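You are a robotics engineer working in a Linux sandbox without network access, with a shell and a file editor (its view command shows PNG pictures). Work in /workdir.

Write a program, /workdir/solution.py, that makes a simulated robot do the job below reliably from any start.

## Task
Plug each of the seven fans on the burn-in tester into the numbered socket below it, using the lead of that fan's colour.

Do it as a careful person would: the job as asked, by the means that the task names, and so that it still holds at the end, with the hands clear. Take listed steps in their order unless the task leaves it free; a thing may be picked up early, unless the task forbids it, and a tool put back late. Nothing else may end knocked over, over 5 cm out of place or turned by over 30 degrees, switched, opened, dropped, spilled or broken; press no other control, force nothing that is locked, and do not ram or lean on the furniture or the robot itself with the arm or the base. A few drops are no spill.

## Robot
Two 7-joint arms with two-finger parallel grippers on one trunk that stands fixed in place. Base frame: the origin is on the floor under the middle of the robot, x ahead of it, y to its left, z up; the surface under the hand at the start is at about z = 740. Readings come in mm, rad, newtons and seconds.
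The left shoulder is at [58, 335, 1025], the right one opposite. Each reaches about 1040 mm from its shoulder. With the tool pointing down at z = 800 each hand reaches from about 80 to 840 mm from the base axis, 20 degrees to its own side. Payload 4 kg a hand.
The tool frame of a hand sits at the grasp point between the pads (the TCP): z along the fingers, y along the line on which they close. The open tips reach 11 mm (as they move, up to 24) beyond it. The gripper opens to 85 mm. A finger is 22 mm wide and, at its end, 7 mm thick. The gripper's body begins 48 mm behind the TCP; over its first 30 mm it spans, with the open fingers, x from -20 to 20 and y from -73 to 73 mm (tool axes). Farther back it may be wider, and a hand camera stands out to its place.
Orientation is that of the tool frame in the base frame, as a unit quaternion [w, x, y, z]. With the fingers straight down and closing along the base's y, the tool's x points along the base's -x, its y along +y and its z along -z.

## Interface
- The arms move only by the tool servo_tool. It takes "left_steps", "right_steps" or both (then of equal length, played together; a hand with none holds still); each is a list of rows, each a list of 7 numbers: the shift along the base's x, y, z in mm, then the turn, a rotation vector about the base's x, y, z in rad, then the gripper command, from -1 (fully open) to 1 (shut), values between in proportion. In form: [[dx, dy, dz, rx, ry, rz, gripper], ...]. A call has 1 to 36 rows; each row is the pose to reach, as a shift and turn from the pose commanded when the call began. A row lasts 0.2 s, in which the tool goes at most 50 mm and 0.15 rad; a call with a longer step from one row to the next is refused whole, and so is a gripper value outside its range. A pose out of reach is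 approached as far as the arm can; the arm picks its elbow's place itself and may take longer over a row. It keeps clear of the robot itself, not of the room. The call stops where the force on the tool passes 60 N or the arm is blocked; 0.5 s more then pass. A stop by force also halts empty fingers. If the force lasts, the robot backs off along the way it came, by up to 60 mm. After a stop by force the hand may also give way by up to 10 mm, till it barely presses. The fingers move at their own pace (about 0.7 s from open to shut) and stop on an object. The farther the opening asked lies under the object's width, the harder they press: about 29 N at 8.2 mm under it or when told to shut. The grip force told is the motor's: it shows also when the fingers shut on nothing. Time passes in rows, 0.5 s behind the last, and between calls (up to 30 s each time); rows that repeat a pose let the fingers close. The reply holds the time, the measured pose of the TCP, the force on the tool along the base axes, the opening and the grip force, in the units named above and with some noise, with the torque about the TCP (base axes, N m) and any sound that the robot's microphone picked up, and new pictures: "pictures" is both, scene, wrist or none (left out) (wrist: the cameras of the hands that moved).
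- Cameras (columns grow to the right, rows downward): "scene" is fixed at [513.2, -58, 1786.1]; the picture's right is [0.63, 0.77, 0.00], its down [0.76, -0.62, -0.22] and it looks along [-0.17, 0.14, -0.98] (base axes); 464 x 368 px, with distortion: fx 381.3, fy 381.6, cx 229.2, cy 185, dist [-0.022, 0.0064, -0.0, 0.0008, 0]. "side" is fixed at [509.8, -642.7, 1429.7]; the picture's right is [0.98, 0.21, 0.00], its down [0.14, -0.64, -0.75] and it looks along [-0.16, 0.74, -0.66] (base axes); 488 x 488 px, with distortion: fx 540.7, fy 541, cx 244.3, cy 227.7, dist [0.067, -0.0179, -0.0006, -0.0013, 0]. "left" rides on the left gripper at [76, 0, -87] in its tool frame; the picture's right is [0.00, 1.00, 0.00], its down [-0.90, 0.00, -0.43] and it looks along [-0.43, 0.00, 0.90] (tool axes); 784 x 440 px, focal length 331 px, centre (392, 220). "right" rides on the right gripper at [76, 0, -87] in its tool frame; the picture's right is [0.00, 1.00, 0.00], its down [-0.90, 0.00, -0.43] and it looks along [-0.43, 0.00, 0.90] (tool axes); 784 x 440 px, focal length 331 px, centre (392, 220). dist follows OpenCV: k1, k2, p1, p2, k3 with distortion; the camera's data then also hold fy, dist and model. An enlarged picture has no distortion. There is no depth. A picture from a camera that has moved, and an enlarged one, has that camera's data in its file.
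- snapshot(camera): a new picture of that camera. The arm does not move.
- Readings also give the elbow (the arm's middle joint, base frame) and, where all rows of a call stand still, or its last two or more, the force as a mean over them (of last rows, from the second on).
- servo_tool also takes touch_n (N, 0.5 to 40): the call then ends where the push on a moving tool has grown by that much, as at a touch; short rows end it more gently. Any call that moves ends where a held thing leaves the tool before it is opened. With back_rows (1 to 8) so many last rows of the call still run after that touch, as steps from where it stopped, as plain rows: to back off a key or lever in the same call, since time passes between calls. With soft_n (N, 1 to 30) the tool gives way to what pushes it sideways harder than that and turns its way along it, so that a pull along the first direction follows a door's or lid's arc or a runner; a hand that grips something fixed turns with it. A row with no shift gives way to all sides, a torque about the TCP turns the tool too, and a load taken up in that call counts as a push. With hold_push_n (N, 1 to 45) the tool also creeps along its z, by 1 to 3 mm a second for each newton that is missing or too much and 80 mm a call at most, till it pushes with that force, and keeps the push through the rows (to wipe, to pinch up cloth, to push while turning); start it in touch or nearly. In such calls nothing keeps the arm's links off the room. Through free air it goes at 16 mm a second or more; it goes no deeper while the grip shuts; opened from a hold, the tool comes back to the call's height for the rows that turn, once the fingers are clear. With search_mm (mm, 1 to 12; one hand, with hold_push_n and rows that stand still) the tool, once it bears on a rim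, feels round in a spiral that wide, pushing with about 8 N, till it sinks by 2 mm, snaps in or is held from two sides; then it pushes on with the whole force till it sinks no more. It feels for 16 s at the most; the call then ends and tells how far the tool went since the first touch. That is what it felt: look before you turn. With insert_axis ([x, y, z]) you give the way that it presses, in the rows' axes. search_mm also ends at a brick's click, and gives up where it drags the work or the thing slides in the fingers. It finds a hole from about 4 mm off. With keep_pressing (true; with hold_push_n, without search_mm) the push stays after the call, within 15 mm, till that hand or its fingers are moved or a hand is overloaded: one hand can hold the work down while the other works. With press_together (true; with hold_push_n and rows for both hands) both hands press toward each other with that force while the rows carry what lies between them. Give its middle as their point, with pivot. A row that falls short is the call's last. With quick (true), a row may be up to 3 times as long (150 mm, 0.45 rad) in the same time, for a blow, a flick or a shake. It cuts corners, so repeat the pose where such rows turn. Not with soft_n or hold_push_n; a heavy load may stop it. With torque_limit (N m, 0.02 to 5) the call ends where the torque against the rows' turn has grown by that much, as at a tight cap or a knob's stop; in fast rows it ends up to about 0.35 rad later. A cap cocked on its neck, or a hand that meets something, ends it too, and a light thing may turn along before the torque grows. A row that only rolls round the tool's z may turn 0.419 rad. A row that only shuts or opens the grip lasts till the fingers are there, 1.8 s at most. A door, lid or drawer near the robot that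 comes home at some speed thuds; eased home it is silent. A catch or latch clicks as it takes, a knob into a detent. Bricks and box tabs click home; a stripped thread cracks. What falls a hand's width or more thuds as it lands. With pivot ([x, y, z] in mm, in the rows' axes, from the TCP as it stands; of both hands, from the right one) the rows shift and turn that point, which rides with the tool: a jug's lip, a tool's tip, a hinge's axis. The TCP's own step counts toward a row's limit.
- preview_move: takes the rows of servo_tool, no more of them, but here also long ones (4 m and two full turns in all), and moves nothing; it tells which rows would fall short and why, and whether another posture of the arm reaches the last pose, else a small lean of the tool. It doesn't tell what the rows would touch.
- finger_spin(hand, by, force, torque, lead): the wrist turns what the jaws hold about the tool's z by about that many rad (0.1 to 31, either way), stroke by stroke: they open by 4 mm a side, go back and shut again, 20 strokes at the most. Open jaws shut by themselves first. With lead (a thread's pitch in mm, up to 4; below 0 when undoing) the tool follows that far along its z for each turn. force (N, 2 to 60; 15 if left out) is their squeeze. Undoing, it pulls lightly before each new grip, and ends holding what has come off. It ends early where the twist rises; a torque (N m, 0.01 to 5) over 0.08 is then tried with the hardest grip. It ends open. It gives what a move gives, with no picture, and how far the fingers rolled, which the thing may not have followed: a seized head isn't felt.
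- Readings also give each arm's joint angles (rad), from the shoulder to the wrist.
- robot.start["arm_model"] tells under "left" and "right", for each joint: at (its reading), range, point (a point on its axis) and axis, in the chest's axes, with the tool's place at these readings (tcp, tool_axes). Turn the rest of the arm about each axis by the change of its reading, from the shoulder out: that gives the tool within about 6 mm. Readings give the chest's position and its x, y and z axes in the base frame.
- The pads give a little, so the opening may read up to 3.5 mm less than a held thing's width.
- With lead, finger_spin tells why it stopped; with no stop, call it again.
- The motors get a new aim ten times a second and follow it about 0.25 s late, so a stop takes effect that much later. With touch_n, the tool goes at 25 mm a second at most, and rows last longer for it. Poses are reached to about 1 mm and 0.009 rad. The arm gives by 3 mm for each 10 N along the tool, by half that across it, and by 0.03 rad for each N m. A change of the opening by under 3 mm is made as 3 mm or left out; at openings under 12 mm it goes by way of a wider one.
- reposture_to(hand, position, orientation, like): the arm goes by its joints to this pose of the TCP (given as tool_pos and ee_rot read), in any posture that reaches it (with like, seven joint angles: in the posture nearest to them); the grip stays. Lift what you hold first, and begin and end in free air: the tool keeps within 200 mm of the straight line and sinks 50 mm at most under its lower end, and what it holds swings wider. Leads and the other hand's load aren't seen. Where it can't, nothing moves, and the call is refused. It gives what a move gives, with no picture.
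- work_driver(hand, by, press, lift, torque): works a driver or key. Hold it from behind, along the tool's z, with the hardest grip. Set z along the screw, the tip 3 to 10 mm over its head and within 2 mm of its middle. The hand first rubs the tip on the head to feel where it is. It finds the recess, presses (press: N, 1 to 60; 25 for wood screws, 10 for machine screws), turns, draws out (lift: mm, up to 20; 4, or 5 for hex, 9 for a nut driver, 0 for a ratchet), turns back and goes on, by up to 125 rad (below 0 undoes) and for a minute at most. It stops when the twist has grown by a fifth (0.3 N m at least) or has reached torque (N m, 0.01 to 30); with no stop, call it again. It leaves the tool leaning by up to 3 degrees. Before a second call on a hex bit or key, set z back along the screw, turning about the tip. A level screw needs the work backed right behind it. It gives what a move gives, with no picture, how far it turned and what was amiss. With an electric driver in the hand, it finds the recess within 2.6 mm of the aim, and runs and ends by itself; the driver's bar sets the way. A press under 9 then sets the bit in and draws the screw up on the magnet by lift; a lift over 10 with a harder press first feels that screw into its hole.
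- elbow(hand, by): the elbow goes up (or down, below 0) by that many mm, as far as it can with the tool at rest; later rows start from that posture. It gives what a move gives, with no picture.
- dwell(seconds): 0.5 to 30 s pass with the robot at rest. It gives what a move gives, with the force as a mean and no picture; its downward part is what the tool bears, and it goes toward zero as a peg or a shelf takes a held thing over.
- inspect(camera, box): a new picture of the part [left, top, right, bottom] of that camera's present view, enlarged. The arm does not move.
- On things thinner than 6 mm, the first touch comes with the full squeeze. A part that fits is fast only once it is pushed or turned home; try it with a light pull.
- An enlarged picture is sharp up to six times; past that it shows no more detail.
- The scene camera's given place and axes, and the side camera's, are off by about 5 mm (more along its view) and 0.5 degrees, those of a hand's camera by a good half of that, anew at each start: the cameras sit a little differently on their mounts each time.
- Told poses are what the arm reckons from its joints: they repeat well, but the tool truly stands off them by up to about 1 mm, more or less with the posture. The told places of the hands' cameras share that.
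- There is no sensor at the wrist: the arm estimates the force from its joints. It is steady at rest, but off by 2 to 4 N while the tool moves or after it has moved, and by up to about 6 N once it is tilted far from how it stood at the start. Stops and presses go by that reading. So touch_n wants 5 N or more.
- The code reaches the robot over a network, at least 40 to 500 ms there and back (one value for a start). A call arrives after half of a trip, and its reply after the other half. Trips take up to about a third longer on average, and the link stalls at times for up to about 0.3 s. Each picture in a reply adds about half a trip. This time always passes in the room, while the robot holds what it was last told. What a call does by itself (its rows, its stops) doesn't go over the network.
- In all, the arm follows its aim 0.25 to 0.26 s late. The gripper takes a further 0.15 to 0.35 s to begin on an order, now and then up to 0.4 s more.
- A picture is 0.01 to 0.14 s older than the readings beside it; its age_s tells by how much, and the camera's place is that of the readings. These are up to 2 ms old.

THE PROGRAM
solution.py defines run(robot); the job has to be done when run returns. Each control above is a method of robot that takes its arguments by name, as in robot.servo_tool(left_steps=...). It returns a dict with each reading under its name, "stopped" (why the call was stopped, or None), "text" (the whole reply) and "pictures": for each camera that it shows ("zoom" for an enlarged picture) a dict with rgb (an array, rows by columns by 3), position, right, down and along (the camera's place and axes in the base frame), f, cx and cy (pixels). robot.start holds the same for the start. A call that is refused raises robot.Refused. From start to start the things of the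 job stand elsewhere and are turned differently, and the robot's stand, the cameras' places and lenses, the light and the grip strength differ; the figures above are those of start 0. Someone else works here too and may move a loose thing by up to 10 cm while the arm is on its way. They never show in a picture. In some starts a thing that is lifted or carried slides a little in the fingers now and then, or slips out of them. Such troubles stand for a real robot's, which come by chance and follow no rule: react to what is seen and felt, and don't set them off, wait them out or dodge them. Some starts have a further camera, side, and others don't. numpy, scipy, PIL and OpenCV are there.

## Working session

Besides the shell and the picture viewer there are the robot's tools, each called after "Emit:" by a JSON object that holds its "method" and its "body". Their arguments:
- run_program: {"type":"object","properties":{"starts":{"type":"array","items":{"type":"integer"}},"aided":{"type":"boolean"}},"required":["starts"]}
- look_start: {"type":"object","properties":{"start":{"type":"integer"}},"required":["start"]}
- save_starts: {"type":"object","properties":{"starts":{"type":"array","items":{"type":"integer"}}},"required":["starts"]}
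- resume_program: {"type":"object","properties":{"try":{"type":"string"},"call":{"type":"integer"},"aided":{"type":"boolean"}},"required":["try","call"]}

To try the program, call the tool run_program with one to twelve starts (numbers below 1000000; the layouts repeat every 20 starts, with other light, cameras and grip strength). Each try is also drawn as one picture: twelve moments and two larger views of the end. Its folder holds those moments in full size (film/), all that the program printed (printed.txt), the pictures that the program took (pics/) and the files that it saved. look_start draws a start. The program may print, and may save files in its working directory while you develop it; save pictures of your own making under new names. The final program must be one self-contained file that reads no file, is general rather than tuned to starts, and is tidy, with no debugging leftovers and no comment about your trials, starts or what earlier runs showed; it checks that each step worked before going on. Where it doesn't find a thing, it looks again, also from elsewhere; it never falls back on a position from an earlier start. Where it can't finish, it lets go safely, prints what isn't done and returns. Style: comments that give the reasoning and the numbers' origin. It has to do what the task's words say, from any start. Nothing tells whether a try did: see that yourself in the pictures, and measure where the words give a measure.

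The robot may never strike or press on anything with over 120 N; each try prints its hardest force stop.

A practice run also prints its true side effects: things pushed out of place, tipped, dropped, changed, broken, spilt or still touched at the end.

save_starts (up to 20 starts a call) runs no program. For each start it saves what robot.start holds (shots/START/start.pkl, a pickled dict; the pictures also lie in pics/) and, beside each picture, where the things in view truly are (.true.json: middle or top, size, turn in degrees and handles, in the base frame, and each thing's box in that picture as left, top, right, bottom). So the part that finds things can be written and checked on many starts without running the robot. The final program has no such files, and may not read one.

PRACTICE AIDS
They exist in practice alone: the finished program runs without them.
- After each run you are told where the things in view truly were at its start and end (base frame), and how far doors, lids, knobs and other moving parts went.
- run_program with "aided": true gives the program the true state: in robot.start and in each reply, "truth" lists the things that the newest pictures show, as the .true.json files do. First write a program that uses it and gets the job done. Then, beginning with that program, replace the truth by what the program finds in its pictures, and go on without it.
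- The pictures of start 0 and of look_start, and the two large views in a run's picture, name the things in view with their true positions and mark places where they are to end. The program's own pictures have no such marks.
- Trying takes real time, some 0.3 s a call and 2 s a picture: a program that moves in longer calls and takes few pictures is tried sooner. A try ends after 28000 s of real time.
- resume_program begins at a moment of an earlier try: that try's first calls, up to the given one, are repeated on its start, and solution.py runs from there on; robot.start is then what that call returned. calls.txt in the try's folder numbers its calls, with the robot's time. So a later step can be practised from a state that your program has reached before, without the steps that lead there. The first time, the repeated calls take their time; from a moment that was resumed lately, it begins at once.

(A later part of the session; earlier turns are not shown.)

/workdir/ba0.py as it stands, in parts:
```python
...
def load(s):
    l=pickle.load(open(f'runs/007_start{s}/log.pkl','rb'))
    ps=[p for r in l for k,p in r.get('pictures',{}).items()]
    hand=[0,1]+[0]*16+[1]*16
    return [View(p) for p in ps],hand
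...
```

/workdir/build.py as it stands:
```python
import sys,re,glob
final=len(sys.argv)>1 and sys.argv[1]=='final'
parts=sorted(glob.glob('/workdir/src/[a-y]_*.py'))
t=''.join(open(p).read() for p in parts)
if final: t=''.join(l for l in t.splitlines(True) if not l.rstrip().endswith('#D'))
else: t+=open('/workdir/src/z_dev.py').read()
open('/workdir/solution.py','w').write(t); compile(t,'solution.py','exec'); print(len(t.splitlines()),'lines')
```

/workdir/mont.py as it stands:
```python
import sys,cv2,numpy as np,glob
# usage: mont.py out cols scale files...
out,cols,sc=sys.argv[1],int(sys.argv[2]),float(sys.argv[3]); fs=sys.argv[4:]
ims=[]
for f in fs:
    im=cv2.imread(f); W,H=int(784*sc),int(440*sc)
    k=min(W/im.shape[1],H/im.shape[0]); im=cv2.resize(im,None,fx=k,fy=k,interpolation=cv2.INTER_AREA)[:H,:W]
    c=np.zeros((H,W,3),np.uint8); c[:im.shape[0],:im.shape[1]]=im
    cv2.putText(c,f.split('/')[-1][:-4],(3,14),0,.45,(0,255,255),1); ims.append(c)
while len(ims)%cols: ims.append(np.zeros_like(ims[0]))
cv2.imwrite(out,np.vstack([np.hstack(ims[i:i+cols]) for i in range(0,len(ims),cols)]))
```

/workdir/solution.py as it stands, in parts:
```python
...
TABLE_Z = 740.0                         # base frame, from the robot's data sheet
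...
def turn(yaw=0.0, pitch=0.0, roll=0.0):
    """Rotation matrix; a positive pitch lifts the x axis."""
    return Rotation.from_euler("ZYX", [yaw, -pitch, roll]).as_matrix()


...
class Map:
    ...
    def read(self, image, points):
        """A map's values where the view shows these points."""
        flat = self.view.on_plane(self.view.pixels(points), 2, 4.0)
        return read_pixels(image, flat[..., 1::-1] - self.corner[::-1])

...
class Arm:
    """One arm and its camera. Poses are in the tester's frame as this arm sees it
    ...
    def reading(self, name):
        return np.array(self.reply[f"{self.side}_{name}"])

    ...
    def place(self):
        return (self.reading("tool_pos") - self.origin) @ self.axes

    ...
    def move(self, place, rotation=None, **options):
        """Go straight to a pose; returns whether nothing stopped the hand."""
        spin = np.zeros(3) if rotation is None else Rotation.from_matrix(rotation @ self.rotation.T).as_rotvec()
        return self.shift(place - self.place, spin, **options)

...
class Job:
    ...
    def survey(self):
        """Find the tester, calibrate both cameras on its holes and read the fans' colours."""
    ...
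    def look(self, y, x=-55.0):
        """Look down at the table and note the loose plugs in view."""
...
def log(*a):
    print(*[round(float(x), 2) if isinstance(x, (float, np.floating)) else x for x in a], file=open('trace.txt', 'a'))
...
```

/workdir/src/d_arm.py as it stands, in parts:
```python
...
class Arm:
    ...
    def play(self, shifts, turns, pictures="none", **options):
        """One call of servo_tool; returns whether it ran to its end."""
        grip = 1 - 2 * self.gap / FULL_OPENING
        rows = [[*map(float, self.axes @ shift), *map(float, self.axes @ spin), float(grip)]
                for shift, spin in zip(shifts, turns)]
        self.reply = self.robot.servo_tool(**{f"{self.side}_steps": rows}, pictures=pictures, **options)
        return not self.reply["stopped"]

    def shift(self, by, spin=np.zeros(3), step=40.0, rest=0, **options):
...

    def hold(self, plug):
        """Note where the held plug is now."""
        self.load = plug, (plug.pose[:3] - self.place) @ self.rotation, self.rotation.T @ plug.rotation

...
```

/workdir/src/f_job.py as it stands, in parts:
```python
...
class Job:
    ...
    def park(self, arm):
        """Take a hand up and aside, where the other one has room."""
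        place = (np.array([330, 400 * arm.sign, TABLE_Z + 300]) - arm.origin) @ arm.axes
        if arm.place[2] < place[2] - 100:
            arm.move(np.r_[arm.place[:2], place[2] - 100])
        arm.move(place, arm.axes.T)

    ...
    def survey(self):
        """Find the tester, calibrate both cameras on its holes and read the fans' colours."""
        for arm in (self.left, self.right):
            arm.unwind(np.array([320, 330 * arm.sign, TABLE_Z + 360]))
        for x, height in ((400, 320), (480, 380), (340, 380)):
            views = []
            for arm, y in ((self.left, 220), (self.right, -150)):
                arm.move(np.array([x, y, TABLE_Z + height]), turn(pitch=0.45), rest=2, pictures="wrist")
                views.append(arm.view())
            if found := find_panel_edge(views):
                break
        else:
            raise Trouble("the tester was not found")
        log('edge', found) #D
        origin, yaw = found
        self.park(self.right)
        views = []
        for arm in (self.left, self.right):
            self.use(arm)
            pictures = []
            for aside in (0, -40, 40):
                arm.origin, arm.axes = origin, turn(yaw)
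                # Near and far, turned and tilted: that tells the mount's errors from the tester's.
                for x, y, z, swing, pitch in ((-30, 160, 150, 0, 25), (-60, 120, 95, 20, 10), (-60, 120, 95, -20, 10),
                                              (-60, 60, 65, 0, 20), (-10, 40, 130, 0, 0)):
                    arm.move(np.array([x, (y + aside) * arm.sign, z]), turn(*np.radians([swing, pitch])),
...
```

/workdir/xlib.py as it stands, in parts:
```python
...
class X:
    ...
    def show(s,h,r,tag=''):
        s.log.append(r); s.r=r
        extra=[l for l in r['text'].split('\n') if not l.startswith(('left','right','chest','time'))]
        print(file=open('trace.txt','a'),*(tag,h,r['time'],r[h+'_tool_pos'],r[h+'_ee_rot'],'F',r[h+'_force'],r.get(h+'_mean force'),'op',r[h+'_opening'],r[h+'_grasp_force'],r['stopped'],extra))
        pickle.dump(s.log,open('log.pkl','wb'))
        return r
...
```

View /workdir/runs/015_start0/film.png

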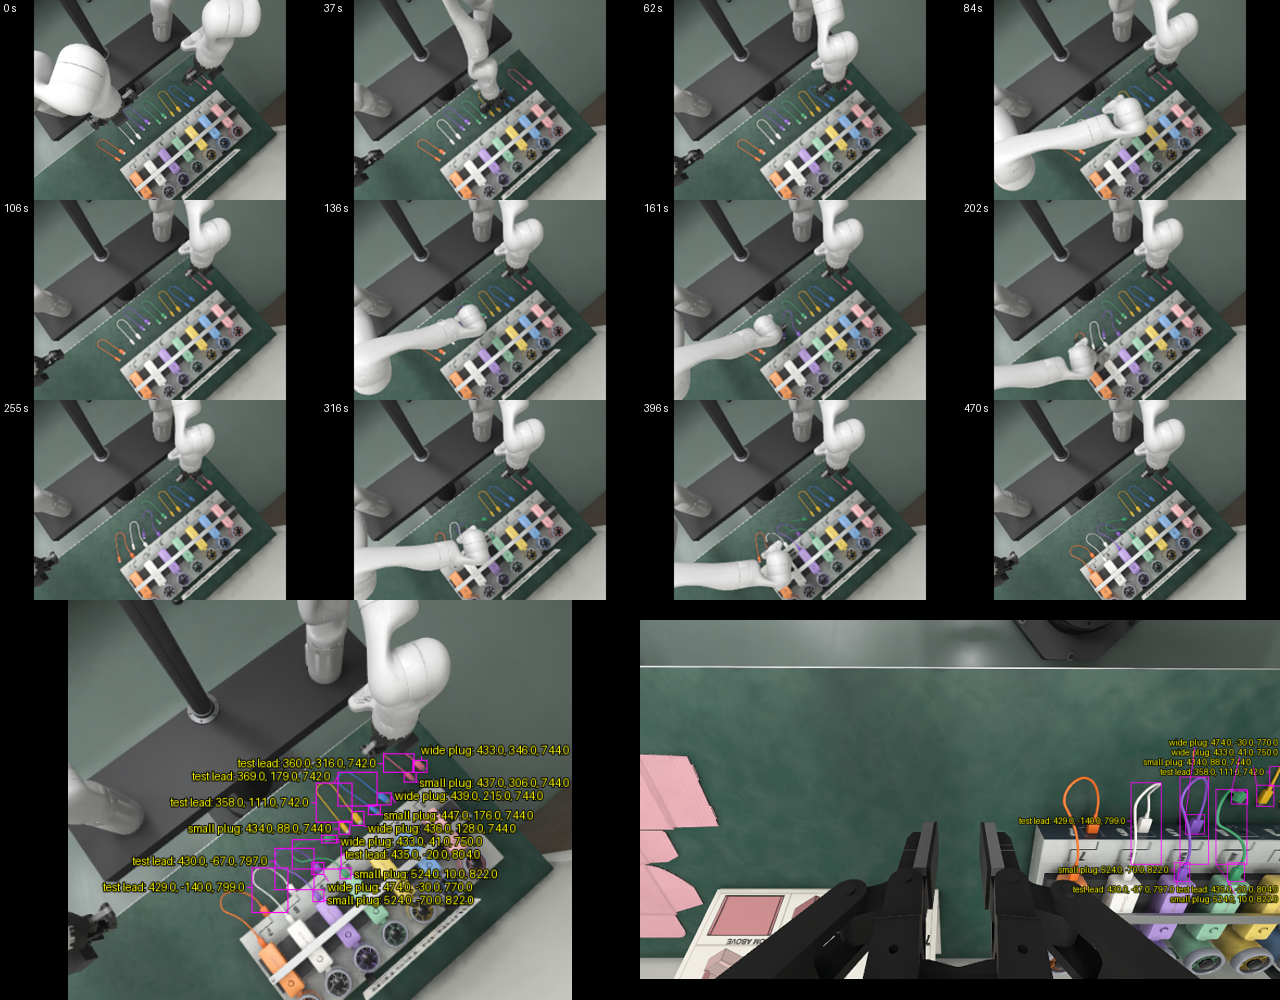

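```bash
cd /workdir && head -3 runs/015_start0/printed.txt; sed -n '/^def run/,$p' runs/014_start2/solution.py | head -50; cat runs/014_start2/trace.txt | cut -c1-200 | head -40; python - <<'EOF'
import pickle
s=pickle.load(open('/workdir/shots/0/start.pkl','rb'))
for side in ('left','right'):
    m=s['arm_model'][side]
    for j in m['joints'] if 'joints' in m else m: print(side,j)
EOF
```

```text
The right arm keeps its posture.
Trouble with the wide plug of the pink lead: the left hand did not get to [-55. 200. 180.].
Trouble with the wide plug of the pink lead: the left hand did not get to [-55. 200. 180.].
def run(robot):
    Job(robot).run()


import pickle
np.set_printoptions(precision=2, suppress=True, linewidth=200)
_kept = []
_count = [0]
def log(*a):
    print(*[round(float(x), 2) if isinstance(x, (float, np.floating)) else x for x in a], file=open('trace.txt', 'a'))
def keep(tag, **k):
    _kept.append((tag, k))
    with open('kept.pkl', 'ab') as f: pickle.dump((tag, k), f)
def sketch(view, plugs, tag):
    im = np.ascontiguousarray(view.rgb[..., ::-1])
    for p in (plugs if isinstance(plugs, list) else [plugs]):
        for part in (p.kind.body, p.kind.sleeve, p.kind.metal):
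            cv2.polylines(im, [(cv2.convexHull(view.pixels(p.points(part)).astype(np.float32)) * 16).astype(np.int32)], True, (0, 0, 255), 1, cv2.LINE_AA, 4)
    _count[0] += 1
    cv2.imwrite(f's{_count[0]:03d}_{tag}.jpg', im); log(f'   -> s{_count[0]:03d}')

def run(robot):
    j=Job(robot)
    def st(arm,tag,goal=None):
        r=arm.reply; e='' if goal is None else (round(float(np.linalg.norm(arm.place-goal[0])),1),round(float(np.degrees(Rotation.from_matrix(arm.rotation@goal[1].T).magnitude())),1))
        log(tag,arm.side[0],r['time'],e,arm.reading('joint angles'),arm.reading('elbow').round(),r['stopped'] or '',[l[:120] for l in r['text'].split('\n') if not l.startswith(('left','right','chest','time'))] or '')
    for arm,s in ((j.left,1),(j.right,-1)):
        like=[-0.5,0.45,-0.9,1.6,0.45-np.pi,-1.3,-0.5]
        arm.reply=robot.reposture_to(hand=arm.side,position=[400,300*s,1080],orientation=[0,0,1,0],like=like); st(arm,'rep')
    for arm,s,ys in ((j.left,1,(430,250,0)),(j.right,-1,(-270,-100,100))):
        for x in (320,600):
          for y in ys:
            for yaw,pitch in ((0,0),(60,0),(-60,0),(0,25),(0,0)):
                p=np.array([x,y,890.]); R=turn(*np.radians([yaw,pitch]))
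                arm.move(p,R); st(arm,(x,y,yaw,pitch),(p,R))
        arm.move(np.array([330,400*s,1040]),turn())
rep l 13.0  [-0.77  0.17 -1.    1.64 -2.99 -1.41 -0.25] [ 102.  383. 1440.]  
rep r 27.6  [-0.79  0.17 -1.02  1.65 -2.99 -1.41 -0.25] [ 101. -383. 1440.]  
(320, 430, 0, 0) l 29.6 (0.3, 0.5) [-1.08  0.28 -0.84  2.24 -2.85 -0.73  0.03] [ 106.  431. 1431.]  
(320, 430, 60, 0) l 32.0 (0.5, 0.2) [-0.86  0.23 -0.57  2.24 -2.95 -0.71 -0.89] [ 115.  403. 1436.]  
(320, 430, -60, 0) l 36.3 (0.4, 0.3) [-1.26  0.39 -1.13  2.23 -2.64 -0.8   0.85] [  98.  480. 1416.]  
(320, 430, 0, 25) l 39.1 (2.0, 6.4) [-1.86  0.27 -1.41  2.53 -2.85 -0.23  0.34] [  19.  430. 1432.]  
(320, 430, 0, 0) l 40.5 (1.4, 0.4) [-1.22  0.36 -1.06  2.23 -2.71 -0.79 -0.13] [ 100.  466. 1421.]  
(320, 250, 0, 0) l 42.3 (0.9, 0.2) [-0.54  0.32 -1.02  2.25 -2.73 -0.76 -0.76] [ 165.  403. 1426.]  
(320, 250, 60, 0) l 44.8 (0.5, 0.5) [-0.33  0.24 -0.73  2.25 -2.9  -0.73 -1.62] [ 148.  367. 1435.]  
(320, 250, -60, 0) l 49.0 (0.3, 0.4) [-0.7   0.49 -1.33  2.25 -2.51 -0.87  0.01] [ 201.  464. 1398.]  
(320, 250, 0, 25) l 52.0 (2.2, 13.9) [-0.92  0.21 -1.47  2.53 -2.2  -0.42 -1.12] [  99.  400. 1438.]  
(320, 250, 0, 0) l 53.5 (0.9, 0.5) [-0.7   0.5  -1.33  2.25 -2.5  -0.88 -1.04] [ 204.  465. 1397.]  
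(320, 0, 0, 0) l 55.7 (0.9, 0.3) [ 0.25  0.69 -1.03  1.81 -2.46 -1.05 -1.55] [ 316.  273. 1354.]  
(320, 0, 60, 0) l 58.1 (0.5, 0.4) [ 0.4   0.56 -0.74  1.82 -2.68 -0.93 -2.4 ] [ 266.  251. 1383.]  
(320, 0, -60, 0) l 62.4 (0.6, 0.3) [ 0.16  0.84 -1.28  1.81 -2.27 -1.2  -0.67] [ 367.  290. 1310.]  
(320, 0, 0, 25) l 65.0 (1.0, 0.5) [ 0.59  0.53 -0.84  2.06 -2.04 -0.96 -2.13] [ 238.  219. 1390.]  
(320, 0, 0, 0) l 66.5 (1.0, 0.4) [ 0.24  0.7  -1.06  1.81 -2.44 -1.06 -1.56] [ 322.  276. 1350.]  
(600, 430, 0, 0) l 69.7 (1.4, 0.3) [-0.68  0.96 -1.08  1.32 -2.3  -1.33 -0.4 ] [ 321.  553. 1269.]  
(600, 430, 60, 0) l 72.2 (1.6, 0.3) [-0.61  0.87 -0.87  1.34 -2.48 -1.23 -1.34] [ 316.  518. 1301.]  
(600, 430, -60, 0) l 76.4 (0.7, 0.3) [-0.73  1.06 -1.28  1.33 -2.14 -1.44  0.56] [ 325.  581. 1234.]  
(600, 430, 0, 25) l 79.1 (0.7, 0.2) [-0.92  0.79 -1.1   1.84 -1.99 -0.69 -0.74] [ 234.  570. 1324.]  
(600, 430, 0, 0) l 80.6 (0.5, 0.3) [-0.69  0.97 -1.1   1.33 -2.28 -1.34 -0.41] [ 320.  557. 1266.]  
(600, 250, 0, 0) l 82.2 (1.1, 0.4) [-0.35  0.95 -1.07  1.35 -2.31 -1.32 -0.74] [ 375.  455. 1274.]  
(600, 250, 60, 0) l 84.7 (1.2, 0.1) [-0.28  0.86 -0.85  1.35 -2.49 -1.22 -1.66] [ 360.  425. 1304.]  
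(600, 250, -60, 0) l 88.9 (0.4, 0.4) [-0.4   1.05 -1.26  1.34 -2.16 -1.42  0.24] [ 389.  480. 1240.]  
(600, 250, 0, 25) l 91.6 (0.7, 0.2) [-0.45  0.74 -1.02  1.85 -1.9  -0.77 -1.21] [ 308.  460. 1339.]  
(600, 250, 0, 0) l 93.2 (1.0, 0.3) [-0.36  0.96 -1.1   1.35 -2.28 -1.33 -0.75] [ 377.  459. 1269.]  
(600, 0, 0, 0) l 95.2 (0.7, 0.3) [ 0.22  1.08 -0.99  0.92 -2.3  -1.47 -0.95] [ 422.  259. 1227.]  
(600, 0, 60, 0) l 97.8 (0.3, 0.2) [ 0.26  1.03 -0.83  0.93 -2.44 -1.42 -1.95] [ 409.  246. 1244.]  
(600, 0, -60, 0) l 102.0 (1.0, 0.3) [ 0.18  1.13 -1.15  0.93 -2.17 -1.52  0.04] [ 434.  269. 1208.]  
(600, 0, 0, 25) l 104.7 (1.1, 0.2) [ 0.21  0.87 -0.87  1.46 -1.96 -1.03 -1.44] [ 373.  270. 1299.]  
(600, 0, 0, 0) l 106.1 (0.4, 0.3) [ 0.22  1.09 -1.    0.92 -2.3  -1.47 -0.95] [ 423.  259. 1226.]  
(320, -270, 0, 0) r 111.4 (1.2, 0.2) [-0.55  0.27 -0.93  2.27 -2.81 -0.73 -0.6 ] [ 148. -394. 1431.]  
(320, -270, 60, 0) r 113.8 (1.1, 0.3) [-0.75  0.42 -1.24  2.26 -2.59 -0.82  0.18] [ 175. -451. 1411.]  
(320, -270, -60, 0) r 118.1 (0.7, 0.4) [-0.35  0.22 -0.66  2.27 -2.94 -0.72 -1.51] [ 140. -366. 1436.]  
(320, -270, 0, 25) r 121.3 (1.0, 14.7) [-0.89  0.22 -1.46  2.53 -2.17 -0.51 -1.62] [ 105. -404. 1437.]  
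(320, -270, 0, 0) r 122.7 (0.5, 0.4) [-0.82  0.62 -1.49  2.27 -2.37 -0.98 -1.14] [ 215. -513. 1371.]  
(320, -100, 0, 0) r 124.4 (0.8, 0.6) [-0.1   0.65 -1.23  2.03 -2.4  -1.02 -1.51] [ 308. -365. 1363.]  
(320, -100, 60, 0) r 126.8 (1.1, 0.4) [-0.17  0.85 -1.48  2.04 -2.21 -1.2  -0.66] [ 366. -394. 1307.]  
(320, -100, -60, 0) r 131.0 (0.4, 0.3) [ 0.03  0.48 -0.94  2.04 -2.62 -0.87 -2.32] [ 252. -332. 1399.]  
left at
left range
left point
left axis
left slides
left tcp
left tool_axes
right at
right range
right point
right axis
right slides
right tcp
right tool_axes
```

```bash
cd /workdir && python - <<'EOF'
import pickle,numpy as np
np.set_printoptions(precision=2,suppress=True,linewidth=170)
for n in range(20):
    s=pickle.load(open(f'/workdir/shots/{n}/start.pkl','rb'))
    if n==0:
        for side in ('left','right'):
            m=s['arm_model'][side]
            for k in m: print(side,k,np.round(m[k],2).tolist())
    print(n,np.round(s['left_tool_pos']),np.array(s['left_joint angles']),np.round(s['right_tool_pos']),np.array(s['right_joint angles']),s['chest position'])
EOF
cat >> solution.py <<'EOF'
_play=Arm.play
def play(self,*a,**k):
    r=_play(self,*a,**k); log(self.side[0],self.reply['time'],self.reading('tool_pos'),self.reading('joint angles'),[l[:150] for l in self.reply['text'].split('\n') if not l.startswith(('left','right','chest','time'))] or ''); return r
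Arm.play=play
def unwind(self,place):
    self.move(place,turn())
    try:
        self.reply=self.robot.reposture_to(hand=self.side, position=place.tolist(), orientation=[0, 0, 1, 0],like=[-0.5, 0.45, -0.9, 1.6, -2.7, -1.3, -0.5]); log('rep',self.reading('joint angles'))
    except self.robot.Refused as e: log('refused',e)
Arm.unwind=unwind
def run(robot):
    j=Job(robot); j.survey()
    try: j.look(200)
    except Trouble as t: log(t)
EOF
```

```text
left at [-0.41, 0.32, -1.1, 1.39, 0.29, 1.59, 2.48]
left range [[-3.05, 3.05], [-2.2, 2.2], [-3.05, 3.05], [0.03, 2.53], [-3.05, 3.05], [-2.04, 2.04], [-3.05, 3.05]]
left point [[60.0, 330.0, -128.4], [57.9, 334.9, 0.0], [116.4, 367.2, 199.6], [173.7, 388.7, 401.0], [334.7, 256.4, 408.0], [418.4, 191.4, 410.7], [418.5, 191.2, 243.3]]
left axis [[0.0, 0.0, -1.0], [-0.4, 0.92, 0.0], [0.29, 0.13, 0.95], [0.59, 0.75, -0.28], [0.79, -0.61, 0.03], [0.61, 0.79, 0.0], [0.0, -0.0, -1.0]]Traceback (most recent call last):
  File "<stdin>", line 8, in <module>
    return _wrapfunc(a, 'round', decimals=decimals, out=out)
    return _wrapit(obj, method, *args, **kwds)
    result = getattr(arr, method)(*args, **kwds)
numpy._core._exceptions._UFuncOutputCastingError: Cannot cast ufunc 'multiply' output from dtype('float64') to dtype('bool') with casting rule 'same_kind'
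```

Emit:
{"method": "run_program", "body": {"starts": [0]}}

```text
start 0: the program ran to its end; ended at 63 s after 22 calls; force stops 0; side effects: none; picture: runs/016_start0/film.png
truly, at the start (base frame, mm): test lead middle [360.0, 316.0, 742.0]; wide plug middle [433.0, 346.0, 744.0], turned -83.0 degrees; small plug middle [437.0, 306.0, 744.0], turned -83.0 degrees; test lead middle [369.0, 179.0, 742.0]; wide plug middle [439.0, 215.0, 744.0], turned -78.0 degrees; small plug middle [447.0, 176.0, 744.0], turned -78.0 degrees; test lead middle [358.0, 111.0, 742.0]; wide plug middle [436.0, 128.0, 744.0], turned -92.0 degrees; small plug middle [434.0, 88.0, 744.0], turned -92.0 degrees; test lead middle [342.0, 20.0, 742.0]; wide plug middle [416.0, 48.0, 744.0], turned -84.0 degrees; small plug middle [420.0, 9.0, 744.0], turned -84.0 degrees; test lead middle [316.0, -73.0, 742.0]; wide plug middle [386.0, -36.0, 744.0], turned -77.0 degrees; small plug middle [395.0, -75.0, 744.0], turned -77.0 degrees; test lead middle [340.0, -140.0, 742.0]
truly, at the end (base frame, mm): test lead middle [360.0, 316.0, 742.0]; wide plug middle [433.0, 346.0, 744.0], turned -83.0 degrees; small plug middle [437.0, 306.0, 744.0], turned -83.0 degrees; test lead middle [369.0, 179.0, 742.0]; wide plug middle [439.0, 215.0, 744.0], turned -78.0 degrees; small plug middle [447.0, 176.0, 744.0], turned -78.0 degrees; test lead middle [358.0, 111.0, 742.0]; wide plug middle [436.0, 128.0, 744.0], turned -92.0 degrees; small plug middle [434.0, 88.0, 744.0], turned -92.0 degrees; test lead middle [342.0, 20.0, 742.0]; wide plug middle [416.0, 48.0, 744.0], turned -84.0 degrees; small plug middle [420.0, 9.0, 744.0], turned -84.0 degrees; test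 lead middle [316.0, -73.0, 742.0]; wide plug middle [386.0, -36.0, 744.0], turned -77.0 degrees; small plug middle [395.0, -75.0, 744.0], turned -77.0 degrees; test lead middle [340.0, -140.0, 742.0]
```

```bash
cd /workdir && cut -c1-330 runs/016_start0/trace.txt
```

```text
l 3.4 [ 320.4  329.9 1099.6] [ 0.48 -0.15  0.4   1.81  0.06  1.47  3.06] 
rep [-1.52  0.41 -2.01  1.77 -2.77 -1.56 -0.53]
r 20.7 [ 320.  -330.3 1100.1] [ 0.47 -0.15  0.4   1.81  0.06  1.47  3.06] 
refused it found no way there; nothing moved
l 22.8 [ 399.4  219.8 1059.6] [-1.59  0.23 -2.24  2.04 -2.58 -0.93 -0.9 ] 
r 25.1 [ 399.7 -149.5 1060.2] [ 0.65 -0.05 -0.07  1.97  0.37  0.91  2.24] 
edge (array([484.46,  52.57, 740.  ]), np.float64(-0.008726646259971648))
r 28.8 [ 330.3 -399.7 1039.6] [ 1.19 -0.27  1.19  1.96  0.26  1.3   3.06] 
l 31.5 [456.1 212.6 889.3] [-2.48 -0.29 -2.75  2.27 -3.06 -0.19 -0.37] 
l 33.4 [425.1 173.1 835.5] [-2.55 -0.46 -2.94  2.1  -3.08 -0.46 -0.81] 
l 35.3 [424.1 171.7 834.5] [-2.69 -0.44 -3.08  2.15 -3.03 -0.38 -0.26] 
l 37.1 [425.7 113.3 804.8] [-2.27 -0.56 -2.79  2.2  -3.08 -0.12 -0.65] 
l 38.6 [457.6 100.  848.7] [-2.55 -0.54 -3.06  1.86 -3.06 -0.64 -0.58] 
calib [ 0.76  2.59  3.9  -0.01 -0.   -0.  ] [485.87  48.25 741.09] -0.24 25
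l 41.0 [456.6  99.2 940. ] [-2.52 -0.39 -3.03  1.74 -3.08 -0.91 -0.55] 
l 42.3 [418.2 191.2 970.4] [-2.69 -0.21 -3.05  1.89 -3.06 -0.95 -0.4 ] 
r 45.2 [ 455.3 -112.5  890.4] [ 1.27  0.43  0.77  2.13 -0.14  0.33  2.65] 
r 47.1 [425.  -71.3 836.8] [ 0.76  0.51  0.15  1.99 -0.06  0.47  2.9 ] 
r 49.5 [425.7 -71.7 836. ] [ 1.    0.57  0.41  1.91 -0.13  0.61  2.23] 
r 51.4 [425.3 -11.2 806.1] [1.18 0.65 0.42 1.97 0.04 0.33 2.23] 
r 53.2 [476.5   8.6 871.6] [ 0.74  0.69  0.11  1.44 -0.08  1.01  2.52] 
calib [ 0.57  1.59 -7.78  0.    0.    0.  ] [484.    50.75 741.2 ] 0.02 27
['pink', 'blue', 'yellow', 'green', 'purple', 'white', 'orange']
r 56.0 [475.3   7.9 940.4] [ 0.74  0.62  0.1   1.34 -0.06  1.19  2.5 ] 
r 62.3 [ 331.6 -399.2 1039.2] [-1.4   0.72 -1.98  1.9   0.65  1.57  2.45] 
l 63.1 [420.5 203.4 959.2] [-2.71 -0.25 -3.04  1.87 -3.07 -0.98 -0.36] 
the left hand did not get to [-55. 200. 180.]
```

```bash
cd /workdir && python - <<'EOF'
import pickle,json,glob,numpy as np
np.set_printoptions(precision=2,suppress=True,linewidth=170)
for n in range(0,20,2):
    s=pickle.load(open(f'/workdir/shots/{n}/start.pkl','rb'))
    print(n,np.round(s['left_tool_pos']),np.array(s['left_joint angles']),np.round(s['right_tool_pos']),np.array(s['right_joint angles']),s['chest position'])
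names={}
for f in glob.glob('/workdir/shots/*/pics/*.true.json'):
    for t in json.load(open(f))['things']: names.setdefault(t['name'],t)
print(list(names))
EOF
python mont.py v/a.png 3 0.55 $(ls shots/{1,5,9,13,17,18}/pics/000_scene.png)
```

```text
0 [ 418.  191. 1126.] [-0.41  0.32 -1.1   1.39  0.28  1.59  2.48] [ 363.  -96. 1177.] [ 0.57  0.18 -0.11  1.24  0.02  1.72  2.47] [0.0, -0.1, 1024.7]
2 [ 422.  184. 1107.] [-0.13  0.24 -0.67  1.44  0.15  1.51  2.61] [ 346. -148. 1168.] [ 0.41  0.07 -0.17  1.4   0.01  1.67  2.56] [0.0, -0.1, 1024.9]
4 [ 471.  414. 1080.] [ 0.23  0.28  0.59  1.46 -0.15  1.45 -2.78] [ 448. -103. 1081.] [ 0.23  0.37 -0.45  1.33  0.16  1.48  2.47] [0.0, 0.1, 1024.9]
6 [ 427.  170. 1112.] [ 0.09  0.24 -0.42  1.4   0.09  1.53  2.64] [ 444. -118. 1132.] [ 0.24  0.33 -0.39  1.21  0.12  1.62  2.54] [0.1, -0.2, 1024.8]
8 [ 473.  268. 1076.] [-0.62  0.52 -1.26  1.44  0.5   1.54  2.52] [ 435. -151. 1110.] [-0.04  0.31 -0.68  1.36  0.19  1.54  2.51] [0.2, -0.2, 1024.8]
10 [ 387.  248. 1147.] [ 2.23 -0.52  1.29  1.5   0.51  1.77  2.28] [ 374.  -34. 1075.] [ 0.68  0.29 -0.09  1.41  0.03  1.44  2.36] [0.1, 0.1, 1024.8]
12 [ 407.  215. 1123.] [-0.57  0.3  -1.21  1.45  0.28  1.58  2.52] [ 454.  -78. 1049.] [ 0.37  0.41 -0.3   1.36  0.12  1.4   2.47] [0.2, 0.1, 1025.0]
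14 [ 395.  373. 1175.] [ 1.83 -0.43  1.36  1.41  0.43  1.8   2.76] [ 375.  -31. 1075.] [ 0.69  0.3  -0.1   1.41  0.03  1.43  2.36] [0.0, 0.0, 1024.9]
16 [ 520.  396. 1099.] [ 0.42  0.45  0.95  1.26 -0.36  1.6  -2.67] [ 375.  -33. 1076.] [ 0.68  0.29 -0.1   1.41  0.03  1.44  2.36] [-0.0, -0.1, 1024.7]
18 [ 381.  256. 1147.] [ 2.19 -0.54  1.24  1.52  0.52  1.78  2.26] [ 449.  -99. 1106.] [ 0.28  0.36 -0.4   1.25  0.14  1.56  2.49] [-0.0, 0.1, 1024.8]
['test lead', 'wide plug', 'small plug']
```

View /workdir/v/a.png

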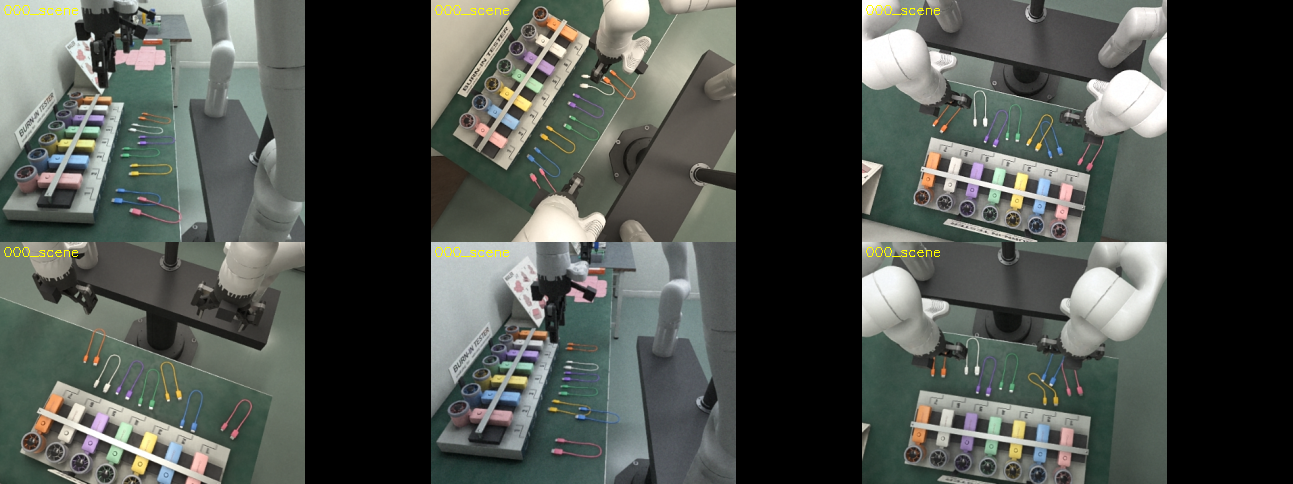

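```bash
cd /workdir && python - <<'EOF'
p='/workdir/src/d_arm.py'; t=open(p).read()
a=t.index('    def unwind('); b=t.index('    def hold(')
t=t[:a]+'''    def unwind(self):
        """Change to the posture with the wrist flipped and the elbow out. It leaves the last
        joint in the middle of its range; in the usual one the hand cannot turn both ways."""
        for x, y, height in ((480, 330, 310), (480, 230, 330), (450, 430, 310), (500, 280, 360)):
            try:
                self.reply = self.robot.reposture_to(
                    hand=self.side, position=[x, y * self.sign, TABLE_Z + height], orientation=[0, 0, 1, 0],
                    like=[-0.6, 0.5, -1.0, 1.5, -2.6, -1.4, -0.5])
                log('unwound', self.side, x, y, self.reading('joint angles'), self.reply['time']) #D
                return
            except self.robot.Refused:
                continue
        print(f"The {self.side} arm keeps its posture.")

'''+t[b:]
t=t.replace('''        return not self.reply["stopped"]
''','''        watch(self) #D
        return not self.reply["stopped"]
''')
open(p,'w').write(t)
p='/workdir/src/f_job.py'; t=open(p).read()
t=t.replace('''        for arm in (self.left, self.right):
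            arm.unwind(np.array([320, 330 * arm.sign, TABLE_Z + 360]))
''','')
t=t.replace('''        origin, yaw = found
''','''        origin, yaw = found
        self.left.unwind()
        self.right.unwind()
''')
t=t.replace("np.array([330, 400 * arm.sign, TABLE_Z + 300])","np.array([450, 430 * arm.sign, TABLE_Z + 270])")
open(p,'w').write(t)
p='/workdir/src/z_dev.py'; t=open(p).read()
t+='''def watch(arm):
    q = arm.reading('joint angles')
    if arm.origin.any() and (q[1] < 0.15 or abs(q[[0, 2, 4, 6]]).max() > 2.95 or q[3] > 2.5 or q[5] > -0.15): log('   JOINTS', arm.side, arm.reading('tool_pos'), q)
'''
open(p,'w').write(t)
EOF
python build.py; cat >> solution.py <<'EOF'
def run(robot):
    j=Job(robot); j.survey()
    for y in (-280,-100,60,280):
        try: j.look(y); j.look(y,-100)
        except Trouble as t: log(t)
    j.park(j.busy)
EOF
```

```text
1007 lines
```

Emit:
{"method": "run_program", "body": {"starts": [3,10,16,12]}}

```text
start 3: the program ran to its end; ended at 78 s after 28 calls; force stops 0; side effects: none; picture: runs/017_start3/film.png
truly, at the start (base frame, mm): test lead middle [391.0, 302.0, 742.0]; wide plug middle [468.0, 288.0, 744.0], turned -115.0 degrees; small plug middle [451.0, 252.0, 744.0], turned -115.0 degrees; test lead middle [417.0, 191.0, 742.0]; wide plug middle [495.0, 203.0, 744.0], turned -97.0 degrees; small plug middle [491.0, 163.0, 744.0], turned -97.0 degrees; test lead middle [436.0, 108.0, 742.0]; wide plug middle [513.0, 126.0, 744.0], turned -91.0 degrees; small plug middle [512.0, 86.0, 744.0], turned -91.0 degrees; test lead middle [426.0, 23.0, 742.0]; wide plug middle [502.0, 43.0, 744.0], turned -90.0 degrees; small plug middle [502.0, 3.0, 744.0], turned -90.0 degrees; test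 lead middle [473.0, -69.0, 742.0]; wide plug middle [542.0, -32.0, 744.0], turned -77.0 degrees; small plug middle [551.0, -71.0, 744.0], turned -77.0 degrees; test lead middle [434.0, -142.0, 742.0]
truly, at the end (base frame, mm): test lead middle [391.0, 302.0, 742.0]; wide plug middle [468.0, 288.0, 744.0], turned -115.0 degrees; small plug middle [451.0, 252.0, 744.0], turned -115.0 degrees; test lead middle [417.0, 191.0, 742.0]; wide plug middle [495.0, 203.0, 744.0], turned -97.0 degrees; small plug middle [491.0, 163.0, 744.0], turned -97.0 degrees; test lead middle [436.0, 108.0, 742.0]; wide plug middle [513.0, 126.0, 744.0], turned -91.0 degrees; small plug middle [512.0, 86.0, 744.0], turned -91.0 degrees; test lead middle [426.0, 23.0, 742.0]; wide plug middle [502.0, 43.0, 744.0], turned -90.0 degrees; small plug middle [502.0, 3.0, 744.0], turned -90.0 degrees; test lead middle [473.0, -69.0, 742.0]; wide plug middle [542.0, -32.0, 744.0], turned -77.0 degrees; small plug middle [551.0, -71.0, 744.0], turned -77.0 degrees; test lead middle [434.0, -142.0, 742.0]

start 10: the program ran to its end; ended at 94 s after 28 calls; force stops 0; side effects: none; picture: runs/017_start10/film.png
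truly, at the start (base frame, mm): test lead middle [408.0, 381.0, 742.0]; wide plug middle [483.0, 403.0, 744.0], turned -89.0 degrees; small plug middle [484.0, 363.0, 744.0], turned -89.0 degrees; test lead middle [454.0, 259.0, 742.0]; wide plug middle [519.0, 304.0, 744.0], turned -70.0 degrees; small plug middle [532.0, 267.0, 744.0], turned -70.0 degrees; test lead middle [410.0, 192.0, 742.0]; wide plug middle [481.0, 227.0, 744.0], turned -79.0 degrees; small plug middle [488.0, 187.0, 744.0], turned -79.0 degrees; test lead middle [422.0, 115.0, 742.0]; wide plug middle [495.0, 145.0, 744.0], turned -83.0 degrees; small plug middle [500.0, 106.0, 744.0], turned -83.0 degrees; test lead middle [397.0, 43.0, 744.0]; wide plug middle [473.0, 70.0, 744.0], turned -85.0 degrees; small plug middle [474.0, 30.0, 744.0], turned -84.0 degrees; test lead middle [395.0, -5.0, 743.0]
truly, at the end (base frame, mm): test lead middle [408.0, 381.0, 742.0]; wide plug middle [483.0, 403.0, 744.0], turned -89.0 degrees; small plug middle [484.0, 363.0, 744.0], turned -89.0 degrees; test lead middle [454.0, 259.0, 742.0]; wide plug middle [519.0, 304.0, 744.0], turned -70.0 degrees; small plug middle [532.0, 267.0, 744.0], turned -70.0 degrees; test lead middle [410.0, 192.0, 742.0]; wide plug middle [481.0, 227.0, 744.0], turned -79.0 degrees; small plug middle [488.0, 187.0, 744.0], turned -79.0 degrees; test lead middle [422.0, 115.0, 742.0]; wide plug middle [495.0, 145.0, 744.0], turned -83.0 degrees; small plug middle [500.0, 106.0, 744.0], turned -83.0 degrees; test lead middle [397.0, 43.0, 744.0]; wide plug middle [473.0, 70.0, 744.0], turned -85.0 degrees; small plug middle [474.0, 30.0, 744.0], turned -84.0 degrees; test lead middle [395.0, -5.0, 743.0]

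start 16: the program ran to its end; ended at 86 s after 28 calls; force stops 0; side effects: none; picture: runs/017_start16/film.png
truly, at the start (base frame, mm): test lead middle [325.0, 387.0, 742.0]; wide plug middle [394.0, 426.0, 744.0], turned -75.0 degrees; small plug middle [404.0, 387.0, 744.0], turned -75.0 degrees; test lead middle [279.0, 305.0, 742.0]; wide plug middle [357.0, 316.0, 744.0], turned -97.0 degrees; small plug middle [352.0, 277.0, 744.0], turned -97.0 degrees; test lead middle [316.0, 175.0, 742.0]; wide plug middle [369.0, 226.0, 744.0], turned -68.0 degrees; small plug middle [397.0, 195.0, 744.0], turned -64.0 degrees; test lead middle [314.0, 151.0, 745.0]; wide plug middle [395.0, 143.0, 745.0], turned -110.0 degrees; small plug middle [377.0, 107.0, 744.0], turned -109.0 degrees; test lead middle [309.0, 65.0, 742.0]; wide plug middle [388.0, 67.0, 744.0], turned -103.0 degrees; small plug middle [379.0, 28.0, 744.0], turned -103.0 degrees; test lead middle [301.0, -38.0, 742.0]
truly, at the end (base frame, mm): test lead middle [325.0, 387.0, 742.0]; wide plug middle [394.0, 426.0, 744.0], turned -75.0 degrees; small plug middle [404.0, 387.0, 744.0], turned -75.0 degrees; test lead middle [279.0, 305.0, 742.0]; wide plug middle [357.0, 316.0, 744.0], turned -97.0 degrees; small plug middle [352.0, 277.0, 744.0], turned -97.0 degrees; test lead middle [316.0, 175.0, 742.0]; wide plug middle [369.0, 226.0, 744.0], turned -68.0 degrees; small plug middle [397.0, 195.0, 744.0], turned -64.0 degrees; test lead middle [314.0, 151.0, 745.0]; wide plug middle [395.0, 143.0, 745.0], turned -110.0 degrees; small plug middle [377.0, 107.0, 744.0], turned -109.0 degrees; test lead middle [309.0, 65.0, 742.0]; wide plug middle [388.0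, 67.0, 744.0], turned -103.0 degrees; small plug middle [379.0, 28.0, 744.0], turned -103.0 degrees; test lead middle [301.0, -38.0, 742.0]

start 12: the program ran to its end; ended at 78 s after 28 calls; force stops 0; side effects: none; picture: runs/017_start12/film.png
truly, at the start (base frame, mm): test lead middle [476.0, 381.0, 742.0]; wide plug middle [551.0, 405.0, 744.0], turned -88.0 degrees; small plug middle [552.0, 365.0, 744.0], turned -88.0 degrees; test lead middle [444.0, 281.0, 742.0]; wide plug middle [513.0, 319.0, 744.0], turned -76.0 degrees; small plug middle [523.0, 280.0, 744.0], turned -76.0 degrees; test lead middle [395.0, 173.0, 742.0]; wide plug middle [474.0, 169.0, 744.0], turned -107.0 degrees; small plug middle [462.0, 131.0, 744.0], turned -107.0 degrees; test lead middle [467.0, 102.0, 742.0]; wide plug middle [545.0, 123.0, 744.0], turned -97.0 degrees; small plug middle [540.0, 84.0, 744.0], turned -97.0 degrees; test lead middle [421.0, 0.0, 742.0]; wide plug middle [498.0, 19.0, 744.0], turned -91.0 degrees; small plug middle [497.0, -21.0, 744.0], turned -90.0 degrees; test lead middle [403.0, -67.0, 742.0]
truly, at the end (base frame, mm): test lead middle [476.0, 381.0, 742.0]; wide plug middle [551.0, 405.0, 744.0], turned -88.0 degrees; small plug middle [552.0, 365.0, 744.0], turned -88.0 degrees; test lead middle [444.0, 281.0, 742.0]; wide plug middle [513.0, 319.0, 744.0], turned -76.0 degrees; small plug middle [523.0, 280.0, 744.0], turned -76.0 degrees; test lead middle [395.0, 173.0, 742.0]; wide plug middle [474.0, 169.0, 744.0], turned -107.0 degrees; small plug middle [462.0, 131.0, 744.0], turned -107.0 degrees; test lead middle [467.0, 102.0, 742.0]; wide plug middle [545.0, 123.0, 744.0], turned -97.0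 degrees; small plug middle [540.0, 84.0, 744.0], turned -97.0 degrees; test lead middle [421.0, 0.0, 742.0]; wide plug middle [498.0, 19.0, 744.0], turned -91.0 degrees; small plug middle [497.0, -21.0, 744.0], turned -90.0 degrees; test lead middle [403.0, -67.0, 742.0]
```

```bash
cd /workdir && for d in runs/017_*; do echo $d; grep -v '\->' $d/trace.txt | grep -v '^look' | cut -c1-170; done
```

```text
runs/017_start10
edge (array([585.36, 155.7 , 740.  ]), np.float64(-0.008726646259971648))
unwound left 480 330 [-0.69  0.46 -1.06  1.5  -2.74 -1.42 -0.39] 21.4
unwound right 480 330 [-0.69  0.46 -1.06  1.5  -2.74 -1.42 -0.39] 31.6
calib [-0.46 -2.42  0.05 -0.   -0.    0.  ] [583.97 150.1  738.88] -0.14 30
calib [ 2.77  0.21  0.79 -0.   -0.    0.  ] [584.11 151.48 740.06] 0.08 30
['pink', 'blue', 'yellow', 'green', 'purple', 'white', 'orange']
runs/017_start12
edge (array([584., 104., 740.]), np.float64(0.0))
unwound left 480 330 [-0.69  0.46 -1.06  1.5  -2.74 -1.42 -0.39] 16.6
unwound right 480 330 [-0.69  0.45 -1.05  1.5  -2.75 -1.42 -0.38] 26.2
calib [ 0.9  -4.08  0.03  0.    0.    0.  ] [583.98 100.72 739.9 ] -0.02 27
calib [-3.    0.18 -2.25  0.    0.    0.  ] [585.22 100.72 740.47] 0.05 29
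['pink', 'blue', 'yellow', 'green', 'purple', 'white', 'orange']
runs/017_start16
edge (array([436., 150., 740.]), np.float64(0.0))
unwound left 480 330 [-0.69  0.45 -1.05  1.5  -2.74 -1.42 -0.38] 19.7
unwound right 480 330 [-0.69  0.46 -1.06  1.5  -2.74 -1.42 -0.38] 30.4
calib [ 0.41 -2.28  3.44  0.    0.    0.  ] [434.91 149.39 740.07] -0.06 28
calib [ 2.75 -2.71  1.37 -0.   -0.    0.  ] [434.43 150.16 740.99] -0.1 31
['pink', 'blue', 'yellow', 'green', 'purple', 'white', 'orange']
runs/017_start3
edge (array([588.,  52., 740.]), np.float64(0.0))
unwound left 480 330 [-0.68  0.46 -1.05  1.5  -2.74 -1.42 -0.39] 16.5
unwound right 480 330 [-0.69  0.45 -1.04  1.5  -2.75 -1.42 -0.38] 26.1
calib [ 1.96 -1.91 -5.37  0.   -0.   -0.  ] [584.99  50.01 740.38] 0.01 31
calib [-2.95 -2.68  1.93 -0.    0.   -0.  ] [584.89  51.07 740.29] 0.04 32
['pink', 'blue', 'yellow', 'green', 'purple', 'white', 'orange']
```

```bash
cd /workdir && python build.py && cat > show.sh <<'EOF'
#!/bin/bash
# usage: show.sh run_dir  -> compact trace
grep -v '\->\|^   push\|^start\|^look\|^edge\|^unwound' $1/trace.txt | sed 's/  */ /g; s/\[ /[/g; s/the \(wide\|small\) plug of the \([a-z]*\) lead/\2-\1/' | cut -c1-${2:-150}
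EOF
chmod +x show.sh
```

```text
1007 lines
```

Emit:
{"method": "run_program", "body": {"starts": [0]}}

```text
start 0: the program ran to its end; ended at 514 s after 307 calls; force stops 0; side effects: none; picture: runs/018_start0/film.png
truly, at the start (base frame, mm): test lead middle [360.0, 316.0, 742.0]; wide plug middle [433.0, 346.0, 744.0], turned -83.0 degrees; small plug middle [437.0, 306.0, 744.0], turned -83.0 degrees; test lead middle [369.0, 179.0, 742.0]; wide plug middle [439.0, 215.0, 744.0], turned -78.0 degrees; small plug middle [447.0, 176.0, 744.0], turned -78.0 degrees; test lead middle [358.0, 111.0, 742.0]; wide plug middle [436.0, 128.0, 744.0], turned -92.0 degrees; small plug middle [434.0, 88.0, 744.0], turned -92.0 degrees; test lead middle [342.0, 20.0, 742.0]; wide plug middle [416.0, 48.0, 744.0], turned -84.0 degrees; small plug middle [420.0, 9.0, 744.0], turned -84.0 degrees; test lead middle [316.0, -73.0, 742.0]; wide plug middle [386.0, -36.0, 744.0], turned -77.0 degrees; small plug middle [395.0, -75.0, 744.0], turned -77.0 degrees; test lead middle [340.0, -140.0, 742.0]
truly, at the end (base frame, mm): test lead middle [430.0, 252.0, 797.0]; wide plug middle [474.0, 290.0, 770.0], turned -90.0 degrees; small plug middle [524.0, 250.0, 822.0], turned -90.0 degrees; test lead middle [430.0, 172.0, 797.0]; wide plug middle [474.0, 210.0, 770.0], turned -90.0 degrees; small plug middle [524.0, 170.0, 822.0], turned -90.0 degrees; test lead middle [429.0, 93.0, 798.0]; wide plug middle [474.0, 130.0, 770.0], turned -90.0 degrees; small plug middle [524.0, 90.0, 822.0], turned -90.0 degrees; test lead middle [430.0, 12.0, 796.0]; wide plug middle [474.0, 50.0, 770.0], turned -90.0 degrees; small plug middle [524.0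, 10.0, 822.0], turned -90.0 degrees; test lead middle [430.0, -67.0, 796.0]; wide plug middle [474.0, -30.0, 770.0], turned -90.0 degrees; small plug middle [524.0, -70.0, 822.0], turned -90.0 degrees; test lead middle [429.0, -143.0, 797.0]
```

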